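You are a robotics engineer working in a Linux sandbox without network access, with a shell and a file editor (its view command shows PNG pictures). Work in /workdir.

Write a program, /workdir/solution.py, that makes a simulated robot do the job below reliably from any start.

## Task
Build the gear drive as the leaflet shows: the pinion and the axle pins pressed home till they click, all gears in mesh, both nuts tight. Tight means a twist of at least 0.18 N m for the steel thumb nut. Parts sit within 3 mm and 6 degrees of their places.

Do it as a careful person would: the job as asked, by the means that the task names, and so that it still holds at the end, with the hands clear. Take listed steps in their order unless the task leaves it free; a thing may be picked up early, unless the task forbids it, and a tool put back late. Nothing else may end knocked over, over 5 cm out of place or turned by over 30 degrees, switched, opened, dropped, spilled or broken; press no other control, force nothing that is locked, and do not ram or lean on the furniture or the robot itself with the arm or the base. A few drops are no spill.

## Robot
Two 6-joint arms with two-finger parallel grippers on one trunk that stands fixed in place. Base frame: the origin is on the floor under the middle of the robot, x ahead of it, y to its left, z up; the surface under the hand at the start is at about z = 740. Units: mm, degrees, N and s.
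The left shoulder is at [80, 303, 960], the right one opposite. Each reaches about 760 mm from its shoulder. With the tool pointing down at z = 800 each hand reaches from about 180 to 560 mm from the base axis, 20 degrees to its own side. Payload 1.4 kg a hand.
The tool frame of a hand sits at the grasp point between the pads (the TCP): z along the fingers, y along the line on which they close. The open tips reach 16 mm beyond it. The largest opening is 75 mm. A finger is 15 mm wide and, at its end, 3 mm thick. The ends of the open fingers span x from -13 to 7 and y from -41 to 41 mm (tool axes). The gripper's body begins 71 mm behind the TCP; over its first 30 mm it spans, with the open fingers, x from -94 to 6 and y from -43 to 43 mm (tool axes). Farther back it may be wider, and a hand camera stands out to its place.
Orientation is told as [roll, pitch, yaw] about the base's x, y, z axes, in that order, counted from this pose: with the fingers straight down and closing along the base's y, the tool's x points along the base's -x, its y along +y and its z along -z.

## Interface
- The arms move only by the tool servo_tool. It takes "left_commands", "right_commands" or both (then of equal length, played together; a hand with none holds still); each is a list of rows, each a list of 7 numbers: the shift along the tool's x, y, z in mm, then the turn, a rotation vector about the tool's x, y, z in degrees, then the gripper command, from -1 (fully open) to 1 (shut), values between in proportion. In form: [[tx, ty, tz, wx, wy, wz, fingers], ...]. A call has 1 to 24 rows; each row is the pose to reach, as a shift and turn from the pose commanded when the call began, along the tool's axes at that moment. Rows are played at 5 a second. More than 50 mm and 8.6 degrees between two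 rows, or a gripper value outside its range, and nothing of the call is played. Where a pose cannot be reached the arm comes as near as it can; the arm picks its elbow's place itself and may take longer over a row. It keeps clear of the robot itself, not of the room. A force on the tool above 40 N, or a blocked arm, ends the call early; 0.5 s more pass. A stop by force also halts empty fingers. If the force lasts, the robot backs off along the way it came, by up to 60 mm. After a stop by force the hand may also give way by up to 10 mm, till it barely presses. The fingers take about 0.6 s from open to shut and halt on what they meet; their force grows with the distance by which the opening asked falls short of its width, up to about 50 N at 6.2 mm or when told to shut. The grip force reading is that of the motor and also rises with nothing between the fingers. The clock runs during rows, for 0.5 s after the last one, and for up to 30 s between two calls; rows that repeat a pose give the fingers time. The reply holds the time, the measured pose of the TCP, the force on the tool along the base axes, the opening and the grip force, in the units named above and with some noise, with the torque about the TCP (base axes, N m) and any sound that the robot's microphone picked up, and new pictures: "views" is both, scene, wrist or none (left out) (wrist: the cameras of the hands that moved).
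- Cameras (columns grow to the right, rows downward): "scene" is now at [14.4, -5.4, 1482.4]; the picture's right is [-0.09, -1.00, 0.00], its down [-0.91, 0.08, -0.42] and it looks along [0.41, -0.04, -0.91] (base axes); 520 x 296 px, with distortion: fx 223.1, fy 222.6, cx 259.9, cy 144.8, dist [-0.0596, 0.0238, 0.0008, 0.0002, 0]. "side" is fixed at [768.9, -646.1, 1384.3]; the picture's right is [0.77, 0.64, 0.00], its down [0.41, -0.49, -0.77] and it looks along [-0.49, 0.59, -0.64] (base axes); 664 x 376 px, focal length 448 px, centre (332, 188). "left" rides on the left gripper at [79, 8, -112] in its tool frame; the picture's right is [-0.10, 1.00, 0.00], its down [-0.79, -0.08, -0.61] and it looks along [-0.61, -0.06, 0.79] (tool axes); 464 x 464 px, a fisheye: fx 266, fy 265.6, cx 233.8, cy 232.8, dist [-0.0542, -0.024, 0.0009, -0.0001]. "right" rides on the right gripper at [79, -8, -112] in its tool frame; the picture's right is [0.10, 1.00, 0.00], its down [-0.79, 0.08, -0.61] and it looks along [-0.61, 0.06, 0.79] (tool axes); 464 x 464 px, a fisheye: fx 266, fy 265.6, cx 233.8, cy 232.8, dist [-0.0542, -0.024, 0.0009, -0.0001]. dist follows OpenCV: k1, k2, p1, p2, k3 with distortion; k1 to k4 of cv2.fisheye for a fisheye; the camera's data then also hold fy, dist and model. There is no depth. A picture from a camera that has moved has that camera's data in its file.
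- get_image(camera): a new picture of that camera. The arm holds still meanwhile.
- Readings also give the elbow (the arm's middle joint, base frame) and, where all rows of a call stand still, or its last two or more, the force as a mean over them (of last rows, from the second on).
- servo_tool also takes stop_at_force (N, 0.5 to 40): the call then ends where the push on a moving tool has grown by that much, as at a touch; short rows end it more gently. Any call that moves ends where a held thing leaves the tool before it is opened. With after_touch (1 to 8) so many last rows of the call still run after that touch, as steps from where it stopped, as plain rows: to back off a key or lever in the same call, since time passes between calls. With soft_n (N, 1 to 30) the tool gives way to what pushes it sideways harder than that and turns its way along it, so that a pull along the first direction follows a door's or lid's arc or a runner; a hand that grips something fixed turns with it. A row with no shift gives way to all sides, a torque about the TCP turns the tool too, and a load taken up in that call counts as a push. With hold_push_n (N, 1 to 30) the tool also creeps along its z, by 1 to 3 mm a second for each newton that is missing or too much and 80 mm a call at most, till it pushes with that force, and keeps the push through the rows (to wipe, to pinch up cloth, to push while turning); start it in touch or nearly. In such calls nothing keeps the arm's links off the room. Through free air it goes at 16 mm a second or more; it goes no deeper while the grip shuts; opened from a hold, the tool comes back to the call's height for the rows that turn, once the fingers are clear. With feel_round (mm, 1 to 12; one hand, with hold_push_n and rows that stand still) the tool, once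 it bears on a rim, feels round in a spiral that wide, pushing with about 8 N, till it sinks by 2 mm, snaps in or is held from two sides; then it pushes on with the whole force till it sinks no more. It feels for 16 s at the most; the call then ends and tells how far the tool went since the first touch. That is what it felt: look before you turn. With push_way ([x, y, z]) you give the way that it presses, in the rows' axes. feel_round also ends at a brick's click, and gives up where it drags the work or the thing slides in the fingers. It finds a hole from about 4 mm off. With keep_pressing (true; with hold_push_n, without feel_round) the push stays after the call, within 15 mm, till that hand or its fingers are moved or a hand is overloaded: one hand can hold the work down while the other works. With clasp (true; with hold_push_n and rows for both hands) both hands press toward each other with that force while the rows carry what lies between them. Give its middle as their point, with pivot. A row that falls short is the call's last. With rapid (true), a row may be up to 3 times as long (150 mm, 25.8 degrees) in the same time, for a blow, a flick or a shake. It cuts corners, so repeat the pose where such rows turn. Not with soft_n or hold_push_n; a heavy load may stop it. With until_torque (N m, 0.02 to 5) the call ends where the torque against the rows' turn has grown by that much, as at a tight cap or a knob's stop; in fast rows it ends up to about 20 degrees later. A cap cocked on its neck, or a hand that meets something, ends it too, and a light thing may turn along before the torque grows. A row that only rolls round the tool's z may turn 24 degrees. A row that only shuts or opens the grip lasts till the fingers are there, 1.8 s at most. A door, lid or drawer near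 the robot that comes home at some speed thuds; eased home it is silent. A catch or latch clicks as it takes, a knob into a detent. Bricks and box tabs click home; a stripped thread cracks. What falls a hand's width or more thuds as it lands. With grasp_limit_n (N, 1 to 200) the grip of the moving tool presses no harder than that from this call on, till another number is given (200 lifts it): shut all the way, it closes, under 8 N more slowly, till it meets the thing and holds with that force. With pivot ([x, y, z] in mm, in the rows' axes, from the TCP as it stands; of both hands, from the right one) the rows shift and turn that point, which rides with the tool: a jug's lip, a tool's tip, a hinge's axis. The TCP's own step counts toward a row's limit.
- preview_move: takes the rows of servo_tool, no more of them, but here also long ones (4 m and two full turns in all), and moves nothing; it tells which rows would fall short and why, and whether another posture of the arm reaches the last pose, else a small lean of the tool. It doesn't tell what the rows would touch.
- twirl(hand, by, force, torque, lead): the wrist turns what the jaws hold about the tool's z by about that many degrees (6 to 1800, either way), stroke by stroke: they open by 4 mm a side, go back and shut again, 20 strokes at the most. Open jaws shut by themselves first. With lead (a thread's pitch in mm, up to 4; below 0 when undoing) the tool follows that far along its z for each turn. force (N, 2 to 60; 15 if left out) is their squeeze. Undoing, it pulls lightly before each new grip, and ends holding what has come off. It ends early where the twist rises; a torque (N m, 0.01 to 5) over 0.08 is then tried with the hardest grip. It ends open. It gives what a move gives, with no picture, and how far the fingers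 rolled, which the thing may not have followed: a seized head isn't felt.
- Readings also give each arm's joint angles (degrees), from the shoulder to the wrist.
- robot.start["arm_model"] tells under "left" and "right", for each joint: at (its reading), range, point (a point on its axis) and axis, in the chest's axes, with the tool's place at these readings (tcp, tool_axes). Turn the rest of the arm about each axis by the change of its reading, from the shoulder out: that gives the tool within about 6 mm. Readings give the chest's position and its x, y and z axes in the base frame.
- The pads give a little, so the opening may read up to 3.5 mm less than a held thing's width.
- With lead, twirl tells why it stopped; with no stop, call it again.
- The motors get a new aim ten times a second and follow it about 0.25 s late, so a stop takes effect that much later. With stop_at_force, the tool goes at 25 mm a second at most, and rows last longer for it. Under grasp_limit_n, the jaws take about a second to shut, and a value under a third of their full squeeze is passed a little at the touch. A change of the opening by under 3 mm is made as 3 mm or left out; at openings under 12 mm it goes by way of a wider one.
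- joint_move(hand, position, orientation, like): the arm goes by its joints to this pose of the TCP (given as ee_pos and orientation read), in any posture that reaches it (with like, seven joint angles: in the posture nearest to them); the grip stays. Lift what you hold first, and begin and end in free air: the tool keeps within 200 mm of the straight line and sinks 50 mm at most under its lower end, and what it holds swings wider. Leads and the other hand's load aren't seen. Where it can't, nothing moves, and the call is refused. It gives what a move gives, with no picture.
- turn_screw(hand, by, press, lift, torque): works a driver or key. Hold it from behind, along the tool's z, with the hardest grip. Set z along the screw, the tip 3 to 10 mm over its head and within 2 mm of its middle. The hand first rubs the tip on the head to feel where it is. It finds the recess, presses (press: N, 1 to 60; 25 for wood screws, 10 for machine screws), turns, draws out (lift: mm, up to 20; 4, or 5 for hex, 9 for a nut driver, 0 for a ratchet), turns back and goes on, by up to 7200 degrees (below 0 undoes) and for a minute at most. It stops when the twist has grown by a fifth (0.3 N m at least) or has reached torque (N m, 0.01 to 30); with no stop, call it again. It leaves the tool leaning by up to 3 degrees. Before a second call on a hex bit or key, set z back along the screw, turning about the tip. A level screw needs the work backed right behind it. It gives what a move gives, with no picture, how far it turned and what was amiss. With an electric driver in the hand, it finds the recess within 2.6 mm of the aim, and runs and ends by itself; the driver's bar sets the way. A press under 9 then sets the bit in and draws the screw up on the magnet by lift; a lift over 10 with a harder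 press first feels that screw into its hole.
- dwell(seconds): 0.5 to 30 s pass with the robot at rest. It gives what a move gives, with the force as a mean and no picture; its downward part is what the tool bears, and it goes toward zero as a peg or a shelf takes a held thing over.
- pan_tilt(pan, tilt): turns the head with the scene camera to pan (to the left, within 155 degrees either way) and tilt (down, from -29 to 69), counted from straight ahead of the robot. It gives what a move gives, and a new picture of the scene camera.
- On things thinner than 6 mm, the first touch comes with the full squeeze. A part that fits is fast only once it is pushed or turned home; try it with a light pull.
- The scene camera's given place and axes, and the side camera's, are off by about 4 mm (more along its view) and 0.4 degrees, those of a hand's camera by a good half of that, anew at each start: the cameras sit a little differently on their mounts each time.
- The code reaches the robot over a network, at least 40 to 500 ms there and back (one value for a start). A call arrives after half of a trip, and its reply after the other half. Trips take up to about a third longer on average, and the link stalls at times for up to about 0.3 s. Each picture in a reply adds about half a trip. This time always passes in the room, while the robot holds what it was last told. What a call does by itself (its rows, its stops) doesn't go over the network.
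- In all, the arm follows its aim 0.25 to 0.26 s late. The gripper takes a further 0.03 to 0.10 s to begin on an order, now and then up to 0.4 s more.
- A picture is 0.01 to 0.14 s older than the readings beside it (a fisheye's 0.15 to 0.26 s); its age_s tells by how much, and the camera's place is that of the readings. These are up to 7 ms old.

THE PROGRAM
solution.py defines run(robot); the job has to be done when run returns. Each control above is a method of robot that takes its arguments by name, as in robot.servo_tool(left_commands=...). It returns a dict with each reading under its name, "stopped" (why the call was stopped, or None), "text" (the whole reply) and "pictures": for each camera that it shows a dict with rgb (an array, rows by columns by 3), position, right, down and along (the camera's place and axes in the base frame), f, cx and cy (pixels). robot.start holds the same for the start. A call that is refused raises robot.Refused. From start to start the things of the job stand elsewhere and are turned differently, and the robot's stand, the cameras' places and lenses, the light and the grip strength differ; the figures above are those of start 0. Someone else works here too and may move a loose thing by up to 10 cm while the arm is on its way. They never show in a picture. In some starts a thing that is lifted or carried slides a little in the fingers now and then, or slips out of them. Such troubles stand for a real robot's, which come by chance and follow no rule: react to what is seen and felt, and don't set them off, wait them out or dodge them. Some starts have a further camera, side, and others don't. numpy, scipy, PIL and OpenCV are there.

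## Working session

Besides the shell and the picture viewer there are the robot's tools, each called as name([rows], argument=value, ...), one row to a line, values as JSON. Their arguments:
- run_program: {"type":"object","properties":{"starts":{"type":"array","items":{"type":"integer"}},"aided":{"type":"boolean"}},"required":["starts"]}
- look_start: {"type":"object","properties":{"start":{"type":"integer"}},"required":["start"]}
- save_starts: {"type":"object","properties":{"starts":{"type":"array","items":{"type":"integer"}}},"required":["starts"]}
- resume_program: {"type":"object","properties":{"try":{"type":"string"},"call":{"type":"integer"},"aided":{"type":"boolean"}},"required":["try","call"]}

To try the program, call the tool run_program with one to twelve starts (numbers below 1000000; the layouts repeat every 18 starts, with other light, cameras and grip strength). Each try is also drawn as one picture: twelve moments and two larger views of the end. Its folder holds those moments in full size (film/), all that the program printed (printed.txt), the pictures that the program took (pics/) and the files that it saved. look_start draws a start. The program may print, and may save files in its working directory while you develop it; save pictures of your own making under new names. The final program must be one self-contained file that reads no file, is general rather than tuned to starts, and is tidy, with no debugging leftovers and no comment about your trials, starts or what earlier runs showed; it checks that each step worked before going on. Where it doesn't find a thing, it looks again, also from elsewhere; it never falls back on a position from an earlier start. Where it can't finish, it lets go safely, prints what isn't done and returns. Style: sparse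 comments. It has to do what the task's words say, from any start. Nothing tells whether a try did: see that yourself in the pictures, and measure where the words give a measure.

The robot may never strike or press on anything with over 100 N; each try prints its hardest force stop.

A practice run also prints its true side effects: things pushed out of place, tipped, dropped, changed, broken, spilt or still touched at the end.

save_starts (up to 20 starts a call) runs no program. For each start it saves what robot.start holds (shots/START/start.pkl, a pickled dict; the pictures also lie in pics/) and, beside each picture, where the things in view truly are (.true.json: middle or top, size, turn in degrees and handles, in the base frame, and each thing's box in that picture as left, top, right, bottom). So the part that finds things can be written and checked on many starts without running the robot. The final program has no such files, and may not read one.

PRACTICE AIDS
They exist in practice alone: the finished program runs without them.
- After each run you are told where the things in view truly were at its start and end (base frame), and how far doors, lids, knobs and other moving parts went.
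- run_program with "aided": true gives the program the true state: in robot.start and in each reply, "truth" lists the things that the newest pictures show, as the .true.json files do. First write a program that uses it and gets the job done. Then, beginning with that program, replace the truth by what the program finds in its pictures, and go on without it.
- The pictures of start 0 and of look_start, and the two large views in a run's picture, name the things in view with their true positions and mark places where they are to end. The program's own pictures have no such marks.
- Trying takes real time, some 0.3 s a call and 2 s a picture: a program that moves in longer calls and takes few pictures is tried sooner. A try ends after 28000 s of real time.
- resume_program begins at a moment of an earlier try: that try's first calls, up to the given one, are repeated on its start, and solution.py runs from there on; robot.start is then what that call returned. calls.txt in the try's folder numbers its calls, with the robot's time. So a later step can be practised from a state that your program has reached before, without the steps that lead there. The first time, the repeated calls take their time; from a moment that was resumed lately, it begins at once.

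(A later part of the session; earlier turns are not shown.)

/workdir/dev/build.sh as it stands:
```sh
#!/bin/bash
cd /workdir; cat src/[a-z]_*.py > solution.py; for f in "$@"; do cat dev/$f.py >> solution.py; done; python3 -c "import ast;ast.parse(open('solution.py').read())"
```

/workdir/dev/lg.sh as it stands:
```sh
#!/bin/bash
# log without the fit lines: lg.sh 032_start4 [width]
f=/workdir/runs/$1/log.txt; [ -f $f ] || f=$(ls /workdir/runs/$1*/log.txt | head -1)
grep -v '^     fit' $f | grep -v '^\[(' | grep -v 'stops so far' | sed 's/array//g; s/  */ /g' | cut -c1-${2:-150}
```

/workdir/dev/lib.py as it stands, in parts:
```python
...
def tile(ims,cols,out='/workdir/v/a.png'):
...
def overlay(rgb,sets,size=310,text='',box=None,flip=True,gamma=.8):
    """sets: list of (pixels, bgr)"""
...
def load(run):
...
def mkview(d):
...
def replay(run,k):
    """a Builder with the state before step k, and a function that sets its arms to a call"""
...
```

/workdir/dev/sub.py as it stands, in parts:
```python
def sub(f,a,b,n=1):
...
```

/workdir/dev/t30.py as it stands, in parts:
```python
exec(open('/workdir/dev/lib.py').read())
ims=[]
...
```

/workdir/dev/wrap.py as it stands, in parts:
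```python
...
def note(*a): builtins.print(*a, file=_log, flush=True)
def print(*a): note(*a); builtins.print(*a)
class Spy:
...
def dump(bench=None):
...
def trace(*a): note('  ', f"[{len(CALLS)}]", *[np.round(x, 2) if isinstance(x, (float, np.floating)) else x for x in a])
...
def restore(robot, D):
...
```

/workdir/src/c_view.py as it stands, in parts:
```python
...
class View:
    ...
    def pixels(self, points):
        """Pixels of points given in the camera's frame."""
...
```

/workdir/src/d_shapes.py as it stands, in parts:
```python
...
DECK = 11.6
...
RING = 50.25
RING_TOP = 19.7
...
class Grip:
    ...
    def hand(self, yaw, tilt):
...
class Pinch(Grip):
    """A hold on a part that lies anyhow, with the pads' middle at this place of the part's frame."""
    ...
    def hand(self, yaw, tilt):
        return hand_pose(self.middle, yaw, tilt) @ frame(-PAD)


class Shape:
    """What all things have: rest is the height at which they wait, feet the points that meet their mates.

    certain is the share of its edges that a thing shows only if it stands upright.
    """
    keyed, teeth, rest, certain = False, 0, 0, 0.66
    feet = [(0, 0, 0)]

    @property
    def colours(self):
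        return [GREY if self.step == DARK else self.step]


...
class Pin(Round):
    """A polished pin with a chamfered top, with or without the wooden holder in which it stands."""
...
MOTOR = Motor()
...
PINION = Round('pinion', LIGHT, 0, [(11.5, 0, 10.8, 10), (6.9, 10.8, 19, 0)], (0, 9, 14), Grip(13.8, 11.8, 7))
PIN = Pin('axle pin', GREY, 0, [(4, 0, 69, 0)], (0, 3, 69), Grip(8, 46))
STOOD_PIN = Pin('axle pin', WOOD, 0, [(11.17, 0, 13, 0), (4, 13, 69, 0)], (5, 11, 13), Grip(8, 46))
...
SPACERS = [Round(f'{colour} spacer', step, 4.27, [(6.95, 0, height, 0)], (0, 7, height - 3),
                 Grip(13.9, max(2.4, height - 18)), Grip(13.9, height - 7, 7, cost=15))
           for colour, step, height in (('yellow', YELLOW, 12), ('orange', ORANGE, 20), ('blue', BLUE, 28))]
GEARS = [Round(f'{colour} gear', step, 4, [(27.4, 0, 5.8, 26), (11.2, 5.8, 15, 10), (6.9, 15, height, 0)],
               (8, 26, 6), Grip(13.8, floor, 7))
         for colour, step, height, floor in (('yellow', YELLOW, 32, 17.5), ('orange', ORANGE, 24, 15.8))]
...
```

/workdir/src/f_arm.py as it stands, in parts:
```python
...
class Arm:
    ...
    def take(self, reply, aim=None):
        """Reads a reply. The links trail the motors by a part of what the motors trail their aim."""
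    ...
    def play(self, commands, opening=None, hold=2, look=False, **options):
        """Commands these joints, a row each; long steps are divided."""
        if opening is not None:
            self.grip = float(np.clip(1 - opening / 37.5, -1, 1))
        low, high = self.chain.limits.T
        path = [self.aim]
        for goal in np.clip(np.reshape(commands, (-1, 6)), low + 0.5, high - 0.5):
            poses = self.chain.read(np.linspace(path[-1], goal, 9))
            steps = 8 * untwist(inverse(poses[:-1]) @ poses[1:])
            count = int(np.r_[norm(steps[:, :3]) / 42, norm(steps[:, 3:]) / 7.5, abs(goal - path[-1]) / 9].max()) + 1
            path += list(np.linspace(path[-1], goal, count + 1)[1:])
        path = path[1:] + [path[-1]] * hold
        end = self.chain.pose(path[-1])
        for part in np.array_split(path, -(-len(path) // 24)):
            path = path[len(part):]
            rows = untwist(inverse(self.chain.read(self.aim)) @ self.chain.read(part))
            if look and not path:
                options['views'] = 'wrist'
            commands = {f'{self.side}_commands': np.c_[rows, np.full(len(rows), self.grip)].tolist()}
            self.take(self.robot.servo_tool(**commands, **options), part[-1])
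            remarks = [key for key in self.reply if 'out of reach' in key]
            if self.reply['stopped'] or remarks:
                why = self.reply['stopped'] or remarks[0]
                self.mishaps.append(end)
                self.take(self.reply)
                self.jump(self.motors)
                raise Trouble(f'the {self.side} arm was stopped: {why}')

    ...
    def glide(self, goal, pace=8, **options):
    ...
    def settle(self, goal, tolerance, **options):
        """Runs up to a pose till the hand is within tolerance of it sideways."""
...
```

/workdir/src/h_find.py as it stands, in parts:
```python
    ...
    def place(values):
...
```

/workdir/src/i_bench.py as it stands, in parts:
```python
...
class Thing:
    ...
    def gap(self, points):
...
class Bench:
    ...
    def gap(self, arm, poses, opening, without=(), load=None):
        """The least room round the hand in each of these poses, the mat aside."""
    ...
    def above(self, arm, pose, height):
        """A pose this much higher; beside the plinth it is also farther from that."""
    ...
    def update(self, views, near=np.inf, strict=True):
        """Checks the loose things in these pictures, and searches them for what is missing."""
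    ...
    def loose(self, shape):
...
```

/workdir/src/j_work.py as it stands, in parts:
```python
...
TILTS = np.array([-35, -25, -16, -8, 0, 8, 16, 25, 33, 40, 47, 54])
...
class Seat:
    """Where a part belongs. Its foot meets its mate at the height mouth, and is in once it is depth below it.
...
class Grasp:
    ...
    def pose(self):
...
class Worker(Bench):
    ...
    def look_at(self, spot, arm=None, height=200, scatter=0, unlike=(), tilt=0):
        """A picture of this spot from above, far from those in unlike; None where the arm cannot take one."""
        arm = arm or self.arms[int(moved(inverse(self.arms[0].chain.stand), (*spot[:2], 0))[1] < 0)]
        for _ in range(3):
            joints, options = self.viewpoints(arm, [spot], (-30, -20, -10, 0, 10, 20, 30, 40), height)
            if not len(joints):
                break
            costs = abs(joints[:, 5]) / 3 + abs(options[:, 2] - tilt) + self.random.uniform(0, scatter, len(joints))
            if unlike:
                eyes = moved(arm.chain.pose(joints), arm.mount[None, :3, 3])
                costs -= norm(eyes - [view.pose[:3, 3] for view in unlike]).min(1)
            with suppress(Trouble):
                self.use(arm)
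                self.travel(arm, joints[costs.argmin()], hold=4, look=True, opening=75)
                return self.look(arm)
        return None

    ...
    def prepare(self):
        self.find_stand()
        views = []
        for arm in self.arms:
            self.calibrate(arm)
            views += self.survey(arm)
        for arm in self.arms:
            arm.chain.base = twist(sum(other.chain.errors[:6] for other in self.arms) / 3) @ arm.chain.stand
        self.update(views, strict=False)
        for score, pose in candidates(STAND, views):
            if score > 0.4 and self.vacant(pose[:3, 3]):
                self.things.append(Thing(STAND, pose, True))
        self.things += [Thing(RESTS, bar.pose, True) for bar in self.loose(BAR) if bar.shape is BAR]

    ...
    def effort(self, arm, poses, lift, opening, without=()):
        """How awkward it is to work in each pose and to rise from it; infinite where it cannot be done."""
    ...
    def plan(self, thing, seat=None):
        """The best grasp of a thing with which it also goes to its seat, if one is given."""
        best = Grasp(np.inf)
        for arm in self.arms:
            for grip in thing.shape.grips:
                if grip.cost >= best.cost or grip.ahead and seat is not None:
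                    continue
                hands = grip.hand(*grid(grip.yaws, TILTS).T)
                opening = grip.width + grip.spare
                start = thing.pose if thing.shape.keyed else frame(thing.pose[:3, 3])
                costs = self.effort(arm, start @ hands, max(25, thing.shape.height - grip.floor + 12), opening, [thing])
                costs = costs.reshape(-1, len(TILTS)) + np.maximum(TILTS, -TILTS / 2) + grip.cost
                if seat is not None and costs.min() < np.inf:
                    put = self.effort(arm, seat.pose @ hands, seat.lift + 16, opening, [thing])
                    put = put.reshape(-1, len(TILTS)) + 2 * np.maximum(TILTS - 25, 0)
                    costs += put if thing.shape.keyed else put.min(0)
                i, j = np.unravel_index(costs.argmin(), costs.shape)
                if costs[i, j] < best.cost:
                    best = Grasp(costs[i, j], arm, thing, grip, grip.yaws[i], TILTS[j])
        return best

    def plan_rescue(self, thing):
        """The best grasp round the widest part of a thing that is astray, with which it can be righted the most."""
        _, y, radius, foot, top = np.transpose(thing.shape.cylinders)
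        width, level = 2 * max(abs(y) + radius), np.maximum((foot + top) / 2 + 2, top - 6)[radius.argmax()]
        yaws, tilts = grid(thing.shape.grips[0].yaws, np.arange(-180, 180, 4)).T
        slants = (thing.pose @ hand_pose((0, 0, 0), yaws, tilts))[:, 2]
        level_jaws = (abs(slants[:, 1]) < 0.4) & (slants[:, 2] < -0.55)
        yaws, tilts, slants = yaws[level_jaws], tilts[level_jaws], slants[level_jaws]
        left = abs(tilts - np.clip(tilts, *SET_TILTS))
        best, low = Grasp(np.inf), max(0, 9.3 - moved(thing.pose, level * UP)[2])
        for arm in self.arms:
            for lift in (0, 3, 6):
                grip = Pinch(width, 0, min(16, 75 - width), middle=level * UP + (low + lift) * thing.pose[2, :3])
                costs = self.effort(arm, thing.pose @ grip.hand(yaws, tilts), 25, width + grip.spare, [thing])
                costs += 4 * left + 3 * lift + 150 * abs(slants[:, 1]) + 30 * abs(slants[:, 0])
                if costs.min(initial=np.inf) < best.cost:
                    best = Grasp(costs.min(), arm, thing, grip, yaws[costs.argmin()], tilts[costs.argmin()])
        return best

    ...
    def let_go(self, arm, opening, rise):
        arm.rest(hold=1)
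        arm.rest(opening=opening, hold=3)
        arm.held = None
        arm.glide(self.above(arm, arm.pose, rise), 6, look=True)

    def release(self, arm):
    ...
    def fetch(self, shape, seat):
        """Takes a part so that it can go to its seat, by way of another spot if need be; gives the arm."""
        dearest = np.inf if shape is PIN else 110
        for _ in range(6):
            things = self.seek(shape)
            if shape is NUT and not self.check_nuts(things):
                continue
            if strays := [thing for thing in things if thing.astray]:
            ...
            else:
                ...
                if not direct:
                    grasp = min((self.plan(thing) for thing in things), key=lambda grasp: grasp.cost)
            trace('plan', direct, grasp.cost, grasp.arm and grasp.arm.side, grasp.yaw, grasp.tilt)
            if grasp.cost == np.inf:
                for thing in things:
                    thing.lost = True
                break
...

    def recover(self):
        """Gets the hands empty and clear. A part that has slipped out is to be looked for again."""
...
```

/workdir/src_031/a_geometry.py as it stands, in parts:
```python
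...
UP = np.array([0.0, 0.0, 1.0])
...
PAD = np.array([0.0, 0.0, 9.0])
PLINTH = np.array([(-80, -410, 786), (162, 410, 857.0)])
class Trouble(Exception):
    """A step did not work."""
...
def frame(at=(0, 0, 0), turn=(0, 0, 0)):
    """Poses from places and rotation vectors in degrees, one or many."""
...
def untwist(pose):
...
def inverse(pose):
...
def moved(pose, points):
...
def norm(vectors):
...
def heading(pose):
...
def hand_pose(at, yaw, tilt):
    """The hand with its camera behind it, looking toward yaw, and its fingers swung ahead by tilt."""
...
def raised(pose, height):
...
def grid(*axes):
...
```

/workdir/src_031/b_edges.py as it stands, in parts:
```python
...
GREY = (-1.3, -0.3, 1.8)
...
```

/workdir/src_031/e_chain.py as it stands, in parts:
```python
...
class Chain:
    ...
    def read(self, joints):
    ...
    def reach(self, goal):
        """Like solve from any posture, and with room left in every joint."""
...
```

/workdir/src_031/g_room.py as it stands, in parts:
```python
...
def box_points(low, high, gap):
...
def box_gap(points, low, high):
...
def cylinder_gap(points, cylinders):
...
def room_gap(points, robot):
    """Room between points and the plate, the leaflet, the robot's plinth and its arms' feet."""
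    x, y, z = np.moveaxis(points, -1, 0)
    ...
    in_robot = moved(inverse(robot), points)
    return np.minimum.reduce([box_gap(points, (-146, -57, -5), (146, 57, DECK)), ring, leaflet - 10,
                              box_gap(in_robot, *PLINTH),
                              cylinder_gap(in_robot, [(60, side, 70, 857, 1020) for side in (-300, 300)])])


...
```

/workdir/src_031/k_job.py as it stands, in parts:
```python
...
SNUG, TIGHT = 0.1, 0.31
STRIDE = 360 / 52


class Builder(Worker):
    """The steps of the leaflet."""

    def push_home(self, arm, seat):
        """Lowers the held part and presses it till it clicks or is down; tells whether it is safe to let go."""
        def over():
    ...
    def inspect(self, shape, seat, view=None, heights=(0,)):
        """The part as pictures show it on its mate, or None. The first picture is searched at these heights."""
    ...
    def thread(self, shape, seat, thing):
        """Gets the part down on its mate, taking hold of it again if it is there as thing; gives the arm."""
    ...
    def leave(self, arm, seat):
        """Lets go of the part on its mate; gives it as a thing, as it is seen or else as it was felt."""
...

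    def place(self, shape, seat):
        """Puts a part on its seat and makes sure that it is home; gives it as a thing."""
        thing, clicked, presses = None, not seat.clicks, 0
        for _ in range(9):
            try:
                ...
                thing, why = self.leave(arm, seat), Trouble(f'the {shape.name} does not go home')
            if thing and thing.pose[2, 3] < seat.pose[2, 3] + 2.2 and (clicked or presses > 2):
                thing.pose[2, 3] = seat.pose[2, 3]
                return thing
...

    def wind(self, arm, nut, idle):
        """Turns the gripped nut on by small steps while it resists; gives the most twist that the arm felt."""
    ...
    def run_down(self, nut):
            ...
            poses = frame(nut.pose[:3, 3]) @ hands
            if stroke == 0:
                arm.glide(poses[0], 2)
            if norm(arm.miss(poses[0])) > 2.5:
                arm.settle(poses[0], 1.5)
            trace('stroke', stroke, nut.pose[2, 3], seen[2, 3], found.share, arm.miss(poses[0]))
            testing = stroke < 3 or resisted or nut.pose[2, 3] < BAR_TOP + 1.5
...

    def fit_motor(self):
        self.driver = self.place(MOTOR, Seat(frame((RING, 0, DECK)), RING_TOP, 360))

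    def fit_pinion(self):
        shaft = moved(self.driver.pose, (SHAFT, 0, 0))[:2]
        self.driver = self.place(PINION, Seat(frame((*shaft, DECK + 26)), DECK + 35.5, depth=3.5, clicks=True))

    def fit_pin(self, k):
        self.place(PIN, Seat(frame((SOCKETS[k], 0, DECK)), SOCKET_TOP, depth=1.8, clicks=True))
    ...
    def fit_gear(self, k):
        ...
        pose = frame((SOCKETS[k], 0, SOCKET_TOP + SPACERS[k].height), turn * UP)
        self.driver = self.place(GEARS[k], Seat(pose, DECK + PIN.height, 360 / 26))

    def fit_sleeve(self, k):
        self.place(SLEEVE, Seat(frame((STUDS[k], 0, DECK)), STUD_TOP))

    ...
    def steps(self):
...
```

View /workdir/v/a.png

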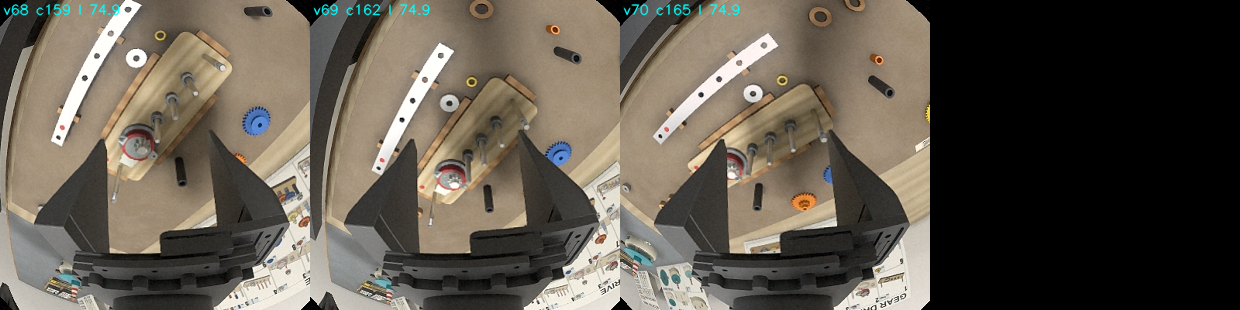

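```bash
cd /workdir; cat > dev/t31.py <<'E'
exec(open('/workdir/dev/lib.py').read())
b,at,L=replay('035_start33/',5)
for t in b.things: print(t.shape.name,t.pose[:3,3],t.fixed,t.lost)
sp=[t for t in b.things if t.shape is SPACERS[0]][0]; sp.lost=True
d=[d for d in L['views'] if d['call']==162][0]; v=mkview(d); v.on_robot=inverse(b.arms[0].chain.base)@v.pose
b.update([v],400); sp=b.loose(SPACERS[0])[0]; print(sp.pose[:3,3], moved(inverse(b.arms[0].chain.base),sp.pose[:3,3]))
for arm in b.arms:
  for grip in sp.shape.grips[:2]:
    hands=grip.hand(*grid(grip.yaws,TILTS).T); poses=frame(sp.pose[:3,3])@hands; op=grip.width+grip.spare
    j,good=arm.chain.reach(poses); gaps=b.gap(arm,poses,op,[sp])
    print(arm.side,grip.floor,'reach',good.sum(),'gap ok',(gaps>1.8).sum(),'both',(good&(gaps>1.8)).sum(),'best gap',gaps[good].max(), np.isfinite(b.effort(arm,poses,25,op,[sp])).sum())
    for y,t,g in np.c_[grid(grip.yaws,TILTS),gaps][good&(gaps>0)][:12]: print('   ',y,t,g.round(1),end='')
    print()
E
python3 dev/t31.py
```

```text
bridge bar [  -0.71 -120.35   12.2 ] False False
yellow gear [-333.46  138.27    0.  ] False False
orange gear [  4.66 174.13   0.  ] False False
blue gear [-90.25 151.62   0.  ] False False
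yellow spacer [-183.25 -165.9     0.  ] False False
blue spacer [-322.92 -136.1     0.  ] False False
thumb nut [ 359.15 -106.9     0.  ] False False
sleeve [53.49 83.02  0.  ] False False
sleeve [-223.41   20.22    0.  ] False False
wooden ring [-260. -116.    0.] True False
wooden ring [-200. -116.    0.] True False
rests [  -0.71 -120.35   12.2 ] True False
motor [50.32  0.18 11.6 ] True False
pinion [37.27  0.11 37.6 ] True False
pin holder [200.01   0.07   0.  ] True False
axle pin [-0.29  0.01 11.6 ] True False
pin holder [300.5   -0.12   0.  ] True False
axle pin [-36.94   0.21  11.6 ] True False
pin holder [250.39  -0.28   0.  ] True False
axle pin [-73.33   0.1   11.6 ] True False
[-103.22  -63.82    0.  ] [319.81  94.78 746.45]
left 2.4 reach 166 gap ok 0 both 0 best gap -0.44699225472419357 0

left 5 reach 166 gap ok 0 both 0 best gap -0.4263169028143068 0

right 2.4 reach 138 gap ok 0 both 0 best gap -0.44699225472419357 0

right 5 reach 138 gap ok 0 both 0 best gap -0.4263169028143068 0
```

```bash
cd /workdir; cat dev/sub.py; cat > dev/t32.py <<'E'
exec(open('/workdir/dev/lib.py').read())
L=load('035_start33/'); ims=[]
for c in (159,162,165):
    d=[d for d in L['views'] if d['call']==c][0]; v=mkview(d)
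    P=np.vstack([box_points((-a,-b_,DECK),(a,b_,DECK+.01),2) for a,b_ in ((131,46),(86,57),(146,33))])
    P=P[(np.isin(abs(P[:,0]),(131,86,146))|np.isin(abs(P[:,1]),(46,57,33)))]
    px=v.pixels(moved(inverse(v.pose),P)); ims.append(overlay(v.rgb,[(px,(0,255,0))],size=600))
tile(ims[:2],2)
E
python3 dev/t32.py
```

```text
def sub(f,a,b,n=1):
    import glob
    f=glob.glob(f'/workdir/src/{f}_*.py')[0] if len(f)==1 else f
    s=open(f).read(); assert a in s,(f,a); assert n==0 or s.count(a)==n,(s.count(a),a); open(f,'w').write(s.replace(a,b))
```

View /workdir/v/a.png

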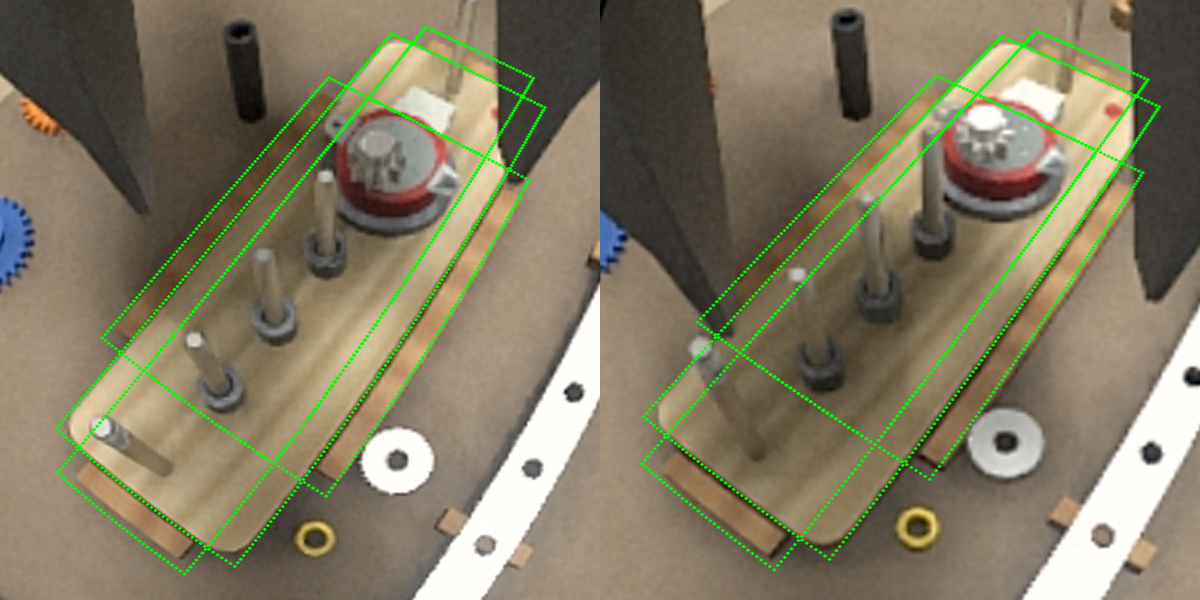

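```bash
cd /workdir; rm -rf src_036; cp -r src src_036; cat > /tmp/p.py <<'E'
exec(open('/workdir/dev/sub.py').read())
sub('g','''    return np.minimum.reduce([box_gap(points, (-146, -57, -5), (146, 57, DECK)), ring, leaflet - 10,
                              box_gap(in_robot, *PLINTH),
                              cylinder_gap(in_robot, [(60, side, 70, 857, 1020) for side in (-300, 300)])])''',
'''    plate = [box_gap(points, (-a, -b, -5), (a, b, DECK)) for a, b in ((131, 46), (83, 57), (145, 32))]
    return np.minimum.reduce([*plate, ring, leaflet - 10, box_gap(in_robot, *PLINTH),
                              cylinder_gap(in_robot, [(60, side, 70, 857, 1020) for side in (-300, 300)])])''')
sub('g',"Room between points and the plate, the leaflet,","Room between points and the plate with its cleats, the leaflet,")
sub('d',"        return hand_pose(self.middle, yaw, tilt) @ frame(-PAD)","        return hand_pose(self.middle, yaw, tilt) @ frame((self.beyond, 0, 0) - PAD)")
sub('j','''        for arm in self.arms:
            for lift in (0, 3, 6):
                grip = Pinch(width, 0, min(16, 75 - width), middle=level * UP + (low + lift) * thing.pose[2, :3])
                costs = self.effort(arm, thing.pose @ grip.hand(yaws, tilts), 25, width + grip.spare, [thing])
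                costs += 4 * left + 3 * lift + 150 * abs(slants[:, 1]) + 30 * abs(slants[:, 0])
                if costs.min(initial=np.inf) < best.cost:
                    best = Grasp(costs.min(), arm, thing, grip, yaws[costs.argmin()], tilts[costs.argmin()])
        return best''','''        for beyond, spare in product((0, -5, 5), (16, 6)):
            for arm, lift in product(self.arms, (0, 3, 6)):
                grip = Pinch(width, 0, min(spare, 75 - width), beyond=beyond,
                             middle=level * UP + (low + lift) * thing.pose[2, :3])
                costs = self.effort(arm, thing.pose @ grip.hand(yaws, tilts), 25, width + grip.spare, [thing])
                costs += 4 * left + 3 * lift + 150 * abs(slants[:, 1]) + 30 * abs(slants[:, 0])
                if costs.min(initial=np.inf) < best.cost:
                    best = Grasp(costs.min(), arm, thing, grip, yaws[costs.argmin()], tilts[costs.argmin()])
            if best.arm:
                break
        return best''')
sub('j','"""The best grasp round the widest part of a thing that is astray, with which it can be righted the most."""',
 '"""The best grasp round the widest part of a thing that is astray or hemmed in, to right it the most."""')
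sub('j','''                    grasp = min((self.plan(thing) for thing in things), key=lambda grasp: grasp.cost)
''','''                    grasp = min((self.plan(thing) for thing in things), key=lambda grasp: grasp.cost)
                if grasp.arm is None and shape is not PIN:
                    things[0].astray = True
                    grasp = self.plan_rescue(things[0])
''')
sub('j','''                    put = put.reshape(-1, len(TILTS)) + 2 * np.maximum(TILTS - 25, 0)
''','''                    put = put.reshape(-1, len(TILTS)) + 2 * np.maximum(TILTS - 25, 0)
                    put += 100 * (abs(TILTS) > thing.shape.steepest)
''')
sub('d','''    certain is the share of its edges that a thing shows only if it stands upright.
    """
    keyed, teeth, rest, certain = False, 0, 0, 0.66''','''    certain is the share of its edges that a thing shows only if it stands upright. With the hand tilted by more
    than steepest, it is not seen well enough for its mate.
    """
    keyed, teeth, rest, certain, steepest = False, 0, 0, 0.66, 90''')
sub('d','''PIN = Pin('axle pin', GREY''','''PINION.steepest = 16
PIN = Pin('axle pin', GREY''')
E
python3 /tmp/p.py; head -24 src/a_geometry.py; grep -n "PAD =" src/*
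```

```text
"""Builds the gear drive of the leaflet.

All places are in the frame of the base plate: x along it toward the red dot,
y away from the robot, z up from the mat. Lengths are in mm, joints in degrees.
"""
from contextlib import suppress
from copy import copy
from dataclasses import dataclass, replace
from functools import cache, cached_property, partial

import cv2
import numpy as np
from scipy.optimize import differential_evolution
from scipy.spatial.transform import Rotation

UP = np.array([0.0, 0.0, 1.0])
FINGERS_DOWN = np.diag([-1.0, 1.0, -1.0, 1.0])
PAD = np.array([0.0, 0.0, 9.0])
PLINTH = np.array([(-80, -410, 786), (162, 410, 857.0)])


class Trouble(Exception):
    """A step did not work."""

src/a_geometry.py:18:PAD = np.array([0.0, 0.0, 9.0])
```

```bash
cd /workdir; cat > /tmp/p.py <<'E'
exec(open('/workdir/dev/sub.py').read())
sub('a',"from functools import cache, cached_property, partial\n","from functools import cache, cached_property, partial\nfrom itertools import product\n")
sub('f','''            self.take(self.robot.servo_tool(**commands, **options), part[-1])
''','''            try:
                self.take(self.robot.servo_tool(**commands, **options), part[-1])
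            except self.robot.Refused as refusal:
                raise Trouble(f'a move of the {self.side} arm was refused: {refusal}') from refusal
''')
sub('j','''        arm.glide(self.above(arm, arm.pose, rise), 6, look=True)
''','''        with suppress(Trouble):
            arm.glide(self.above(arm, arm.pose, rise), 6, look=True)
''')
sub('k','''STRIDE = 360 / 52

''','''STRIDE = 360 / 52
MOTOR_SEAT = Seat(frame((RING, 0, DECK)), RING_TOP, 360)


def askew(thing):
    return thing.shape.keyed and abs(heading(thing.pose)) > 2.5

''')
sub('k','''    def place(self, shape, seat):
        """Puts a part on its seat and makes sure that it is home; gives it as a thing."""
        thing, clicked, presses = None, not seat.clicks, 0
        for _ in range(9):''','''    def place(self, shape, seat, thing=None):
        """Puts a part on its seat and makes sure that it is home; gives it as a thing."""
        clicked, presses = not seat.clicks, 0
        for _ in range(14):''')
sub('k','''            if thing and thing.pose[2, 3] < seat.pose[2, 3] + 2.2 and (clicked or presses > 2):
''','''            down = thing and thing.pose[2, 3] < seat.pose[2, 3] + 2.2
            if down and (clicked and not askew(thing) or presses > 2):
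''')
sub('k','''    def wind(self, arm, nut, idle):''','''    def straddle(self, arm, pose):
        """Gets the open fingers evenly round a nut, with their tips clear of the bar."""
        sag = 0
        for attempt in range(7):
            miss = arm.miss(pose)
            if norm(miss[:2]) < 2.5 and -3 < miss[2] < 2:
                return
            if attempt:
                sag = np.clip(sag + miss[2], 0, 4)
                arm.glide(raised(pose, 14), 4, hold=0)
                arm.settle(raised(pose, 14), 1.5)
            arm.glide(raised(pose, sag), 2)
            trace('straddle', attempt, miss, arm.miss(pose))
        raise Trouble('the fingers do not get round the nut')

    def wind(self, arm, nut, idle):''')
sub('k','''            if stroke == 0:
                arm.glide(poses[0], 2)
            if norm(arm.miss(poses[0])) > 2.5:
                arm.settle(poses[0], 1.5)
''','''            self.straddle(arm, poses[0])
''')
sub('k','''    def fit_motor(self):
        self.driver = self.place(MOTOR, Seat(frame((RING, 0, DECK)), RING_TOP, 360))
''','''    def true_motor(self):
        """Turns the motor back if it has been dragged round in its ring; gives that motion."""
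        motor = next(thing for thing in self.things if thing.shape is MOTOR and thing.fixed)
        self.things.remove(motor)
        motor = self.inspect(MOTOR, MOTOR_SEAT) or motor
        motor.pose[2, 3] = DECK
        self.things.append(motor)
        turned = self.place(MOTOR, MOTOR_SEAT, motor) if askew(motor) else motor
        return turned.pose @ inverse(motor.pose)

    def fit_motor(self):
        self.driver = self.place(MOTOR, MOTOR_SEAT)
''')
sub('k','''depth=3.5, clicks=True))
''','''depth=3.5, clicks=True))
        self.driver.pose = self.true_motor() @ self.driver.pose
''')
sub('k','''DECK + PIN.height, 360 / 26))
''','''DECK + PIN.height, 360 / 26))
        if GEARS[k] is GEARS[-1]:
            self.true_motor()
''')
E
python3 /tmp/p.py; cat dev/res.sh; cat > dev/x13.py <<'E'


def run(robot):
    robot = Spy(robot); b = restore(robot, STATE); steps = b.steps()
    try:
        for turn in (9, -7):
            motor = next(t for t in b.things if t.shape is MOTOR)
            seat = Seat(frame((RING, 0, DECK), turn * UP), RING_TOP, 360)
            b.leave(b.thread(MOTOR, seat, motor), seat); note('TURNED', robot.n)
            note('BACK', untwist(b.true_motor()), robot.n)
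        b.recover()
    except Trouble as e: print(e); note(traceback.format_exc())
    finally: dump(b)
E
cat dev/x7.py 2>/dev/null | head -20; grep STEP runs/035_start25/log.txt | tr '\n' ';'; python3 dev/t31.py | tail -9
```

```text
#!/bin/bash
# res.sh statefile experiment : builds a solution that starts from a saved state
cd /workdir; dev/build.sh wrap; python3 -c "
import base64,zlib;print('import base64,zlib\nSTATE=pickle.loads(zlib.decompress(base64.b64decode(%r)))'%base64.b64encode(zlib.compress(open('$1','rb').read())))" >> solution.py; cat dev/$2.py >> solution.py
def run(robot):
    b = Builder(robot); b.find_stand(); D=[]
    for arm in b.arms:
        arm.chain.errors[:] = 0; S = arm.chain.stand
        for X in (171,181,191,206) if arm.side=='left' else (171,):
          for tilt in (-35,-25,-16,-8,0,8):
            out=[]
            for yaw in (45,60,75,90,105,120):
                p = moved(S,(X,101,749))
                pose = frame(p)@SPACERS[0].grips[0].hand(np.array(yaw),np.array(tilt))
                q,ok = arm.chain.reach(raised(pose,np.array([120,0])))
                g = room_gap(moved(pose,hand_points(24)),S).min()
                if not ok[-1]: out.append(f'-{g:3.0f}'); continue
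                path=np.vstack([np.linspace(arm.aim,q[0],5)[1:],q[1:]])
                rows = untwist(inverse(arm.chain.read(arm.aim)) @ arm.chain.read(path))
                r = robot.preview_move(**{f'{arm.side}_commands': np.c_[rows, np.full(len(rows), 0.36)].tolist()})
                out.append(f'{"X" if "fall short" in r["text"] else " "}{g:3.0f}'); D.append((arm.side,X,tilt,yaw,q[1],arm.chain.read(q[1]),r['text']))
            note(arm.side[0],X,f'{tilt:3}','|'.join(out))
    note(set(d[-1] for d in D if 'fall short' not in d[-1])); pickle.dump(D,open('D.pkl','wb'))
STEP the motor 140.5 37;STEP the pinion 195.1 55;STEP axle pin 1 298.6 96;STEP axle pin 2 358.6 118;STEP axle pin 3 411.2 138;STEP the yellow spacer 469.8 160;STEP the orange spacer 532.8 183;STEP the blue spacer 1057.5 338;STEP the yellow gear 1115.6 359;STEP the orange gear 1162.2 377;STEP the blue gear 1208.5 394;STEP sleeve 1 1255.7 412;STEP sleeve 2 1311.6 430;STEP the bridge bar 1380.7 455;STEP thumb nut 1 1502.0 508;STEP thumb nut 2 1948.2 672;[-103.22  -63.82    0.  ] [319.81  94.78 746.45]
left 2.4 reach 166 gap ok 51 both 17 best gap 5.363017623446978 16
    0.0 -16.0 1.1    0.0 -8.0 1.1    0.0 0.0 1.3    0.0 8.0 1.3    0.0 16.0 1.1    0.0 25.0 1.1    0.0 33.0 1.1    0.0 40.0 1.1    0.0 47.0 1.0    0.0 54.0 0.1    15.0 16.0 0.6    15.0 25.0 1.0
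left 5 reach 166 gap ok 126 both 52 best gap 5.984981317544772 50
    0.0 -25.0 1.8    0.0 -16.0 2.7    0.0 -8.0 3.3    0.0 0.0 3.5    0.0 8.0 3.5    0.0 16.0 3.5    0.0 25.0 3.5    0.0 33.0 3.1    0.0 40.0 2.8    0.0 47.0 2.6    0.0 54.0 2.6    15.0 -8.0 1.2
right 2.4 reach 138 gap ok 51 both 24 best gap 4.987126041703999 21
    45.0 16.0 0.6    45.0 25.0 0.6    45.0 33.0 0.3    60.0 16.0 0.0    60.0 25.0 2.2    60.0 33.0 1.8    60.0 40.0 0.1    60.0 47.0 0.8    60.0 54.0 2.9    75.0 25.0 3.7    90.0 25.0 4.5    105.0 8.0 2.7
right 5 reach 138 gap ok 126 both 54 best gap 6.097988286290183 51
    30.0 8.0 0.9    45.0 16.0 2.1    45.0 25.0 1.6    45.0 33.0 1.8    60.0 8.0 0.5    60.0 16.0 1.5    60.0 25.0 2.9    60.0 33.0 2.8    60.0 40.0 0.1    60.0 54.0 5.1    75.0 25.0 4.9    90.0 25.0 5.7
```

```bash
cd /workdir; dev/res.sh runs/035_start25/state11.pkl x13; grep -c . solution.py
```

```text
1976
```

resume_program(try="035_start25", call=412)

```text
start 25: the program ran to its end; ended at 1391 s after 54 calls; force stops 0; side effects: none; picture: runs/036_start25/film.png
truly, at the start (base frame, mm): red gear motor middle [549.0, -70.0, 767.0], turned -139.0 degrees; yellow spacer middle [601.0, 275.0, 755.0], turned -121.0 degrees; yellow gear middle [550.0, 354.0, 765.0], turned 133.0 degrees; orange spacer middle [554.0, 82.0, 759.0], turned 122.0 degrees; orange gear middle [613.0, 151.0, 761.0], turned -164.0 degrees; blue spacer middle [519.0, 109.0, 763.0], turned -66.0 degrees; blue gear middle [517.0, 187.0, 757.0], turned -57.0 degrees; black sleeve middle [550.0, 1.0, 779.0], turned 72.0 degrees; black sleeve middle [328.0, 333.0, 779.0], turned -148.0 degrees; bridge bar middle [320.0, -10.0, 764.0], turned -90.0 degrees; white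 pinion middle [387.0, -383.0, 758.0], turned 172.0 degrees; axle pin middle [440.0, -210.0, 783.0], turned -90.0 degrees; axle pin middle [440.0, -260.0, 783.0], turned -90.0 degrees; axle pin middle [440.0, -310.0, 783.0], turned -90.0 degrees; steel thumb nut middle [575.0, -309.0, 755.0], turned -173.0 degrees; steel thumb nut middle [504.0, -217.0, 755.0], turned -127.0 degrees
truly, at the end (base frame, mm): red gear motor middle [440.0, -71.0, 779.0], turned -90.0 degrees; yellow spacer middle [440.0, -9.0, 781.0], turned -98.0 degrees; yellow gear middle [440.0, -9.0, 803.0], turned 124.0 degrees; orange spacer middle [440.0, 27.0, 785.0], turned -157.0 degrees; orange gear middle [440.0, 27.0, 807.0], turned 162.0 degrees; blue spacer middle [439.0, 63.0, 789.0], turned -157.0 degrees; blue gear middle [439.0, 63.0, 811.0], turned -60.0 degrees; black sleeve middle [550.0, 1.0, 779.0], turned 72.0 degrees; black sleeve middle [328.0, 333.0, 779.0], turned -148.0 degrees; bridge bar middle [320.0, -10.0, 764.0], turned -90.0 degrees; white pinion middle [440.0, -45.0, 796.0], turned -64.0 degrees; axle pin middle [440.0, -9.0, 795.0], turned -24.0 degrees; axle pin middle [440.0, 27.0, 795.0], turned -25.0 degrees; axle pin middle [440.0, 63.0, 795.0], turned 0.0 degrees; steel thumb nut middle [575.0, -309.0, 755.0], turned -173.0 degrees; steel thumb nut middle [504.0, -217.0, 755.0], turned -127.0 degrees
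```

```bash
cd /workdir; dev/lg.sh 036_start25 130
```

```text
 [11] grip [-1.1 0.17 -0.9 ] [-0.23 0.06 0.44]
 [13] home [-0.71 -0.18 0.47] 0.42 [-1.2 1.86 0.21] 
 [13] home [-0.71 -0.18 0.47] 0.42 [-1.2 1.86 0.21] 
 [16] inspect [-0.52 -0.3 0.2 ] 7.05 0.91
TURNED 16
 [17] inspect [-0.16 -0.18 -0.69] 6.62 0.88
 [22] grip [-0.49 -0.21 0.35] [ 0.47 -0.17 0.69]
 [24] home [ 1.15 -0.49 0.14] 0.3 [ 0.59 -1.53 0.56] 
 [24] home [ 1.15 -0.49 0.14] 0.3 [ 0.59 -1.53 0.56] 
 [27] inspect [ 0.4 -0.08 -0.99] 0.18 0.91
BACK [ 0.89 5.72 0. 0. 0. -6.45] 27
 [34] grip [ 0.88 -1.22 -1.07] [-0.12 0.31 0.12]
 [36] home [ 0.56 0.36 -0.04] 0.15 [ 0.15 -0.9 1.12] 
 [36] home [ 0.56 0.36 -0.04] 0.15 [ 0.15 -0.9 1.12] 
 [39] inspect [ 0.34 0.4 -0.98] -5.97 0.89
TURNED 39
 [40] inspect [ 0.5 0.18 -0.24] -6.06 0.88
 [47] grip [1.27 0.74 1.38] [0.18 0.41 0.55]
 [49] home [-0.52 0.17 -0.03] 0.05 [-0.81 2.13 -0.01] 
 [49] home [-0.52 0.17 -0.03] 0.05 [-0.81 2.13 -0.01] 
 [52] inspect [-0.39 0.13 0.19] -0.31 0.89
BACK [-0.61 -5.13 0. 0. 0. 5.75] 52
```

```bash
cd /workdir; dev/build.sh wrap x6; cat dev/x6.py | head; tail -5 solution.py
```

```text
def run(robot):
    robot = Spy(robot); b = Builder(robot); name = 'prepare'
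    try:
        b.prepare(); note([(t.shape.name, t.pose[:2, 3].round().tolist()) for t in b.things])
        for k, (name, step) in enumerate(b.steps()):
            note('STEP', name, robot.t, robot.n); save(b, f'state{k}'); step()
        b.recover()
    except Trouble as e: print(name, e); note(traceback.format_exc())
    finally:
        import resource; note('rss', resource.getrusage(resource.RUSAGE_SELF).ru_maxrss // 1024); dump(b)
            note('STEP', name, robot.t, robot.n); save(b, f'state{k}'); step()
        b.recover()
    except Trouble as e: print(name, e); note(traceback.format_exc())
    finally:
        import resource; note('rss', resource.getrusage(resource.RUSAGE_SELF).ru_maxrss // 1024); dump(b)
```

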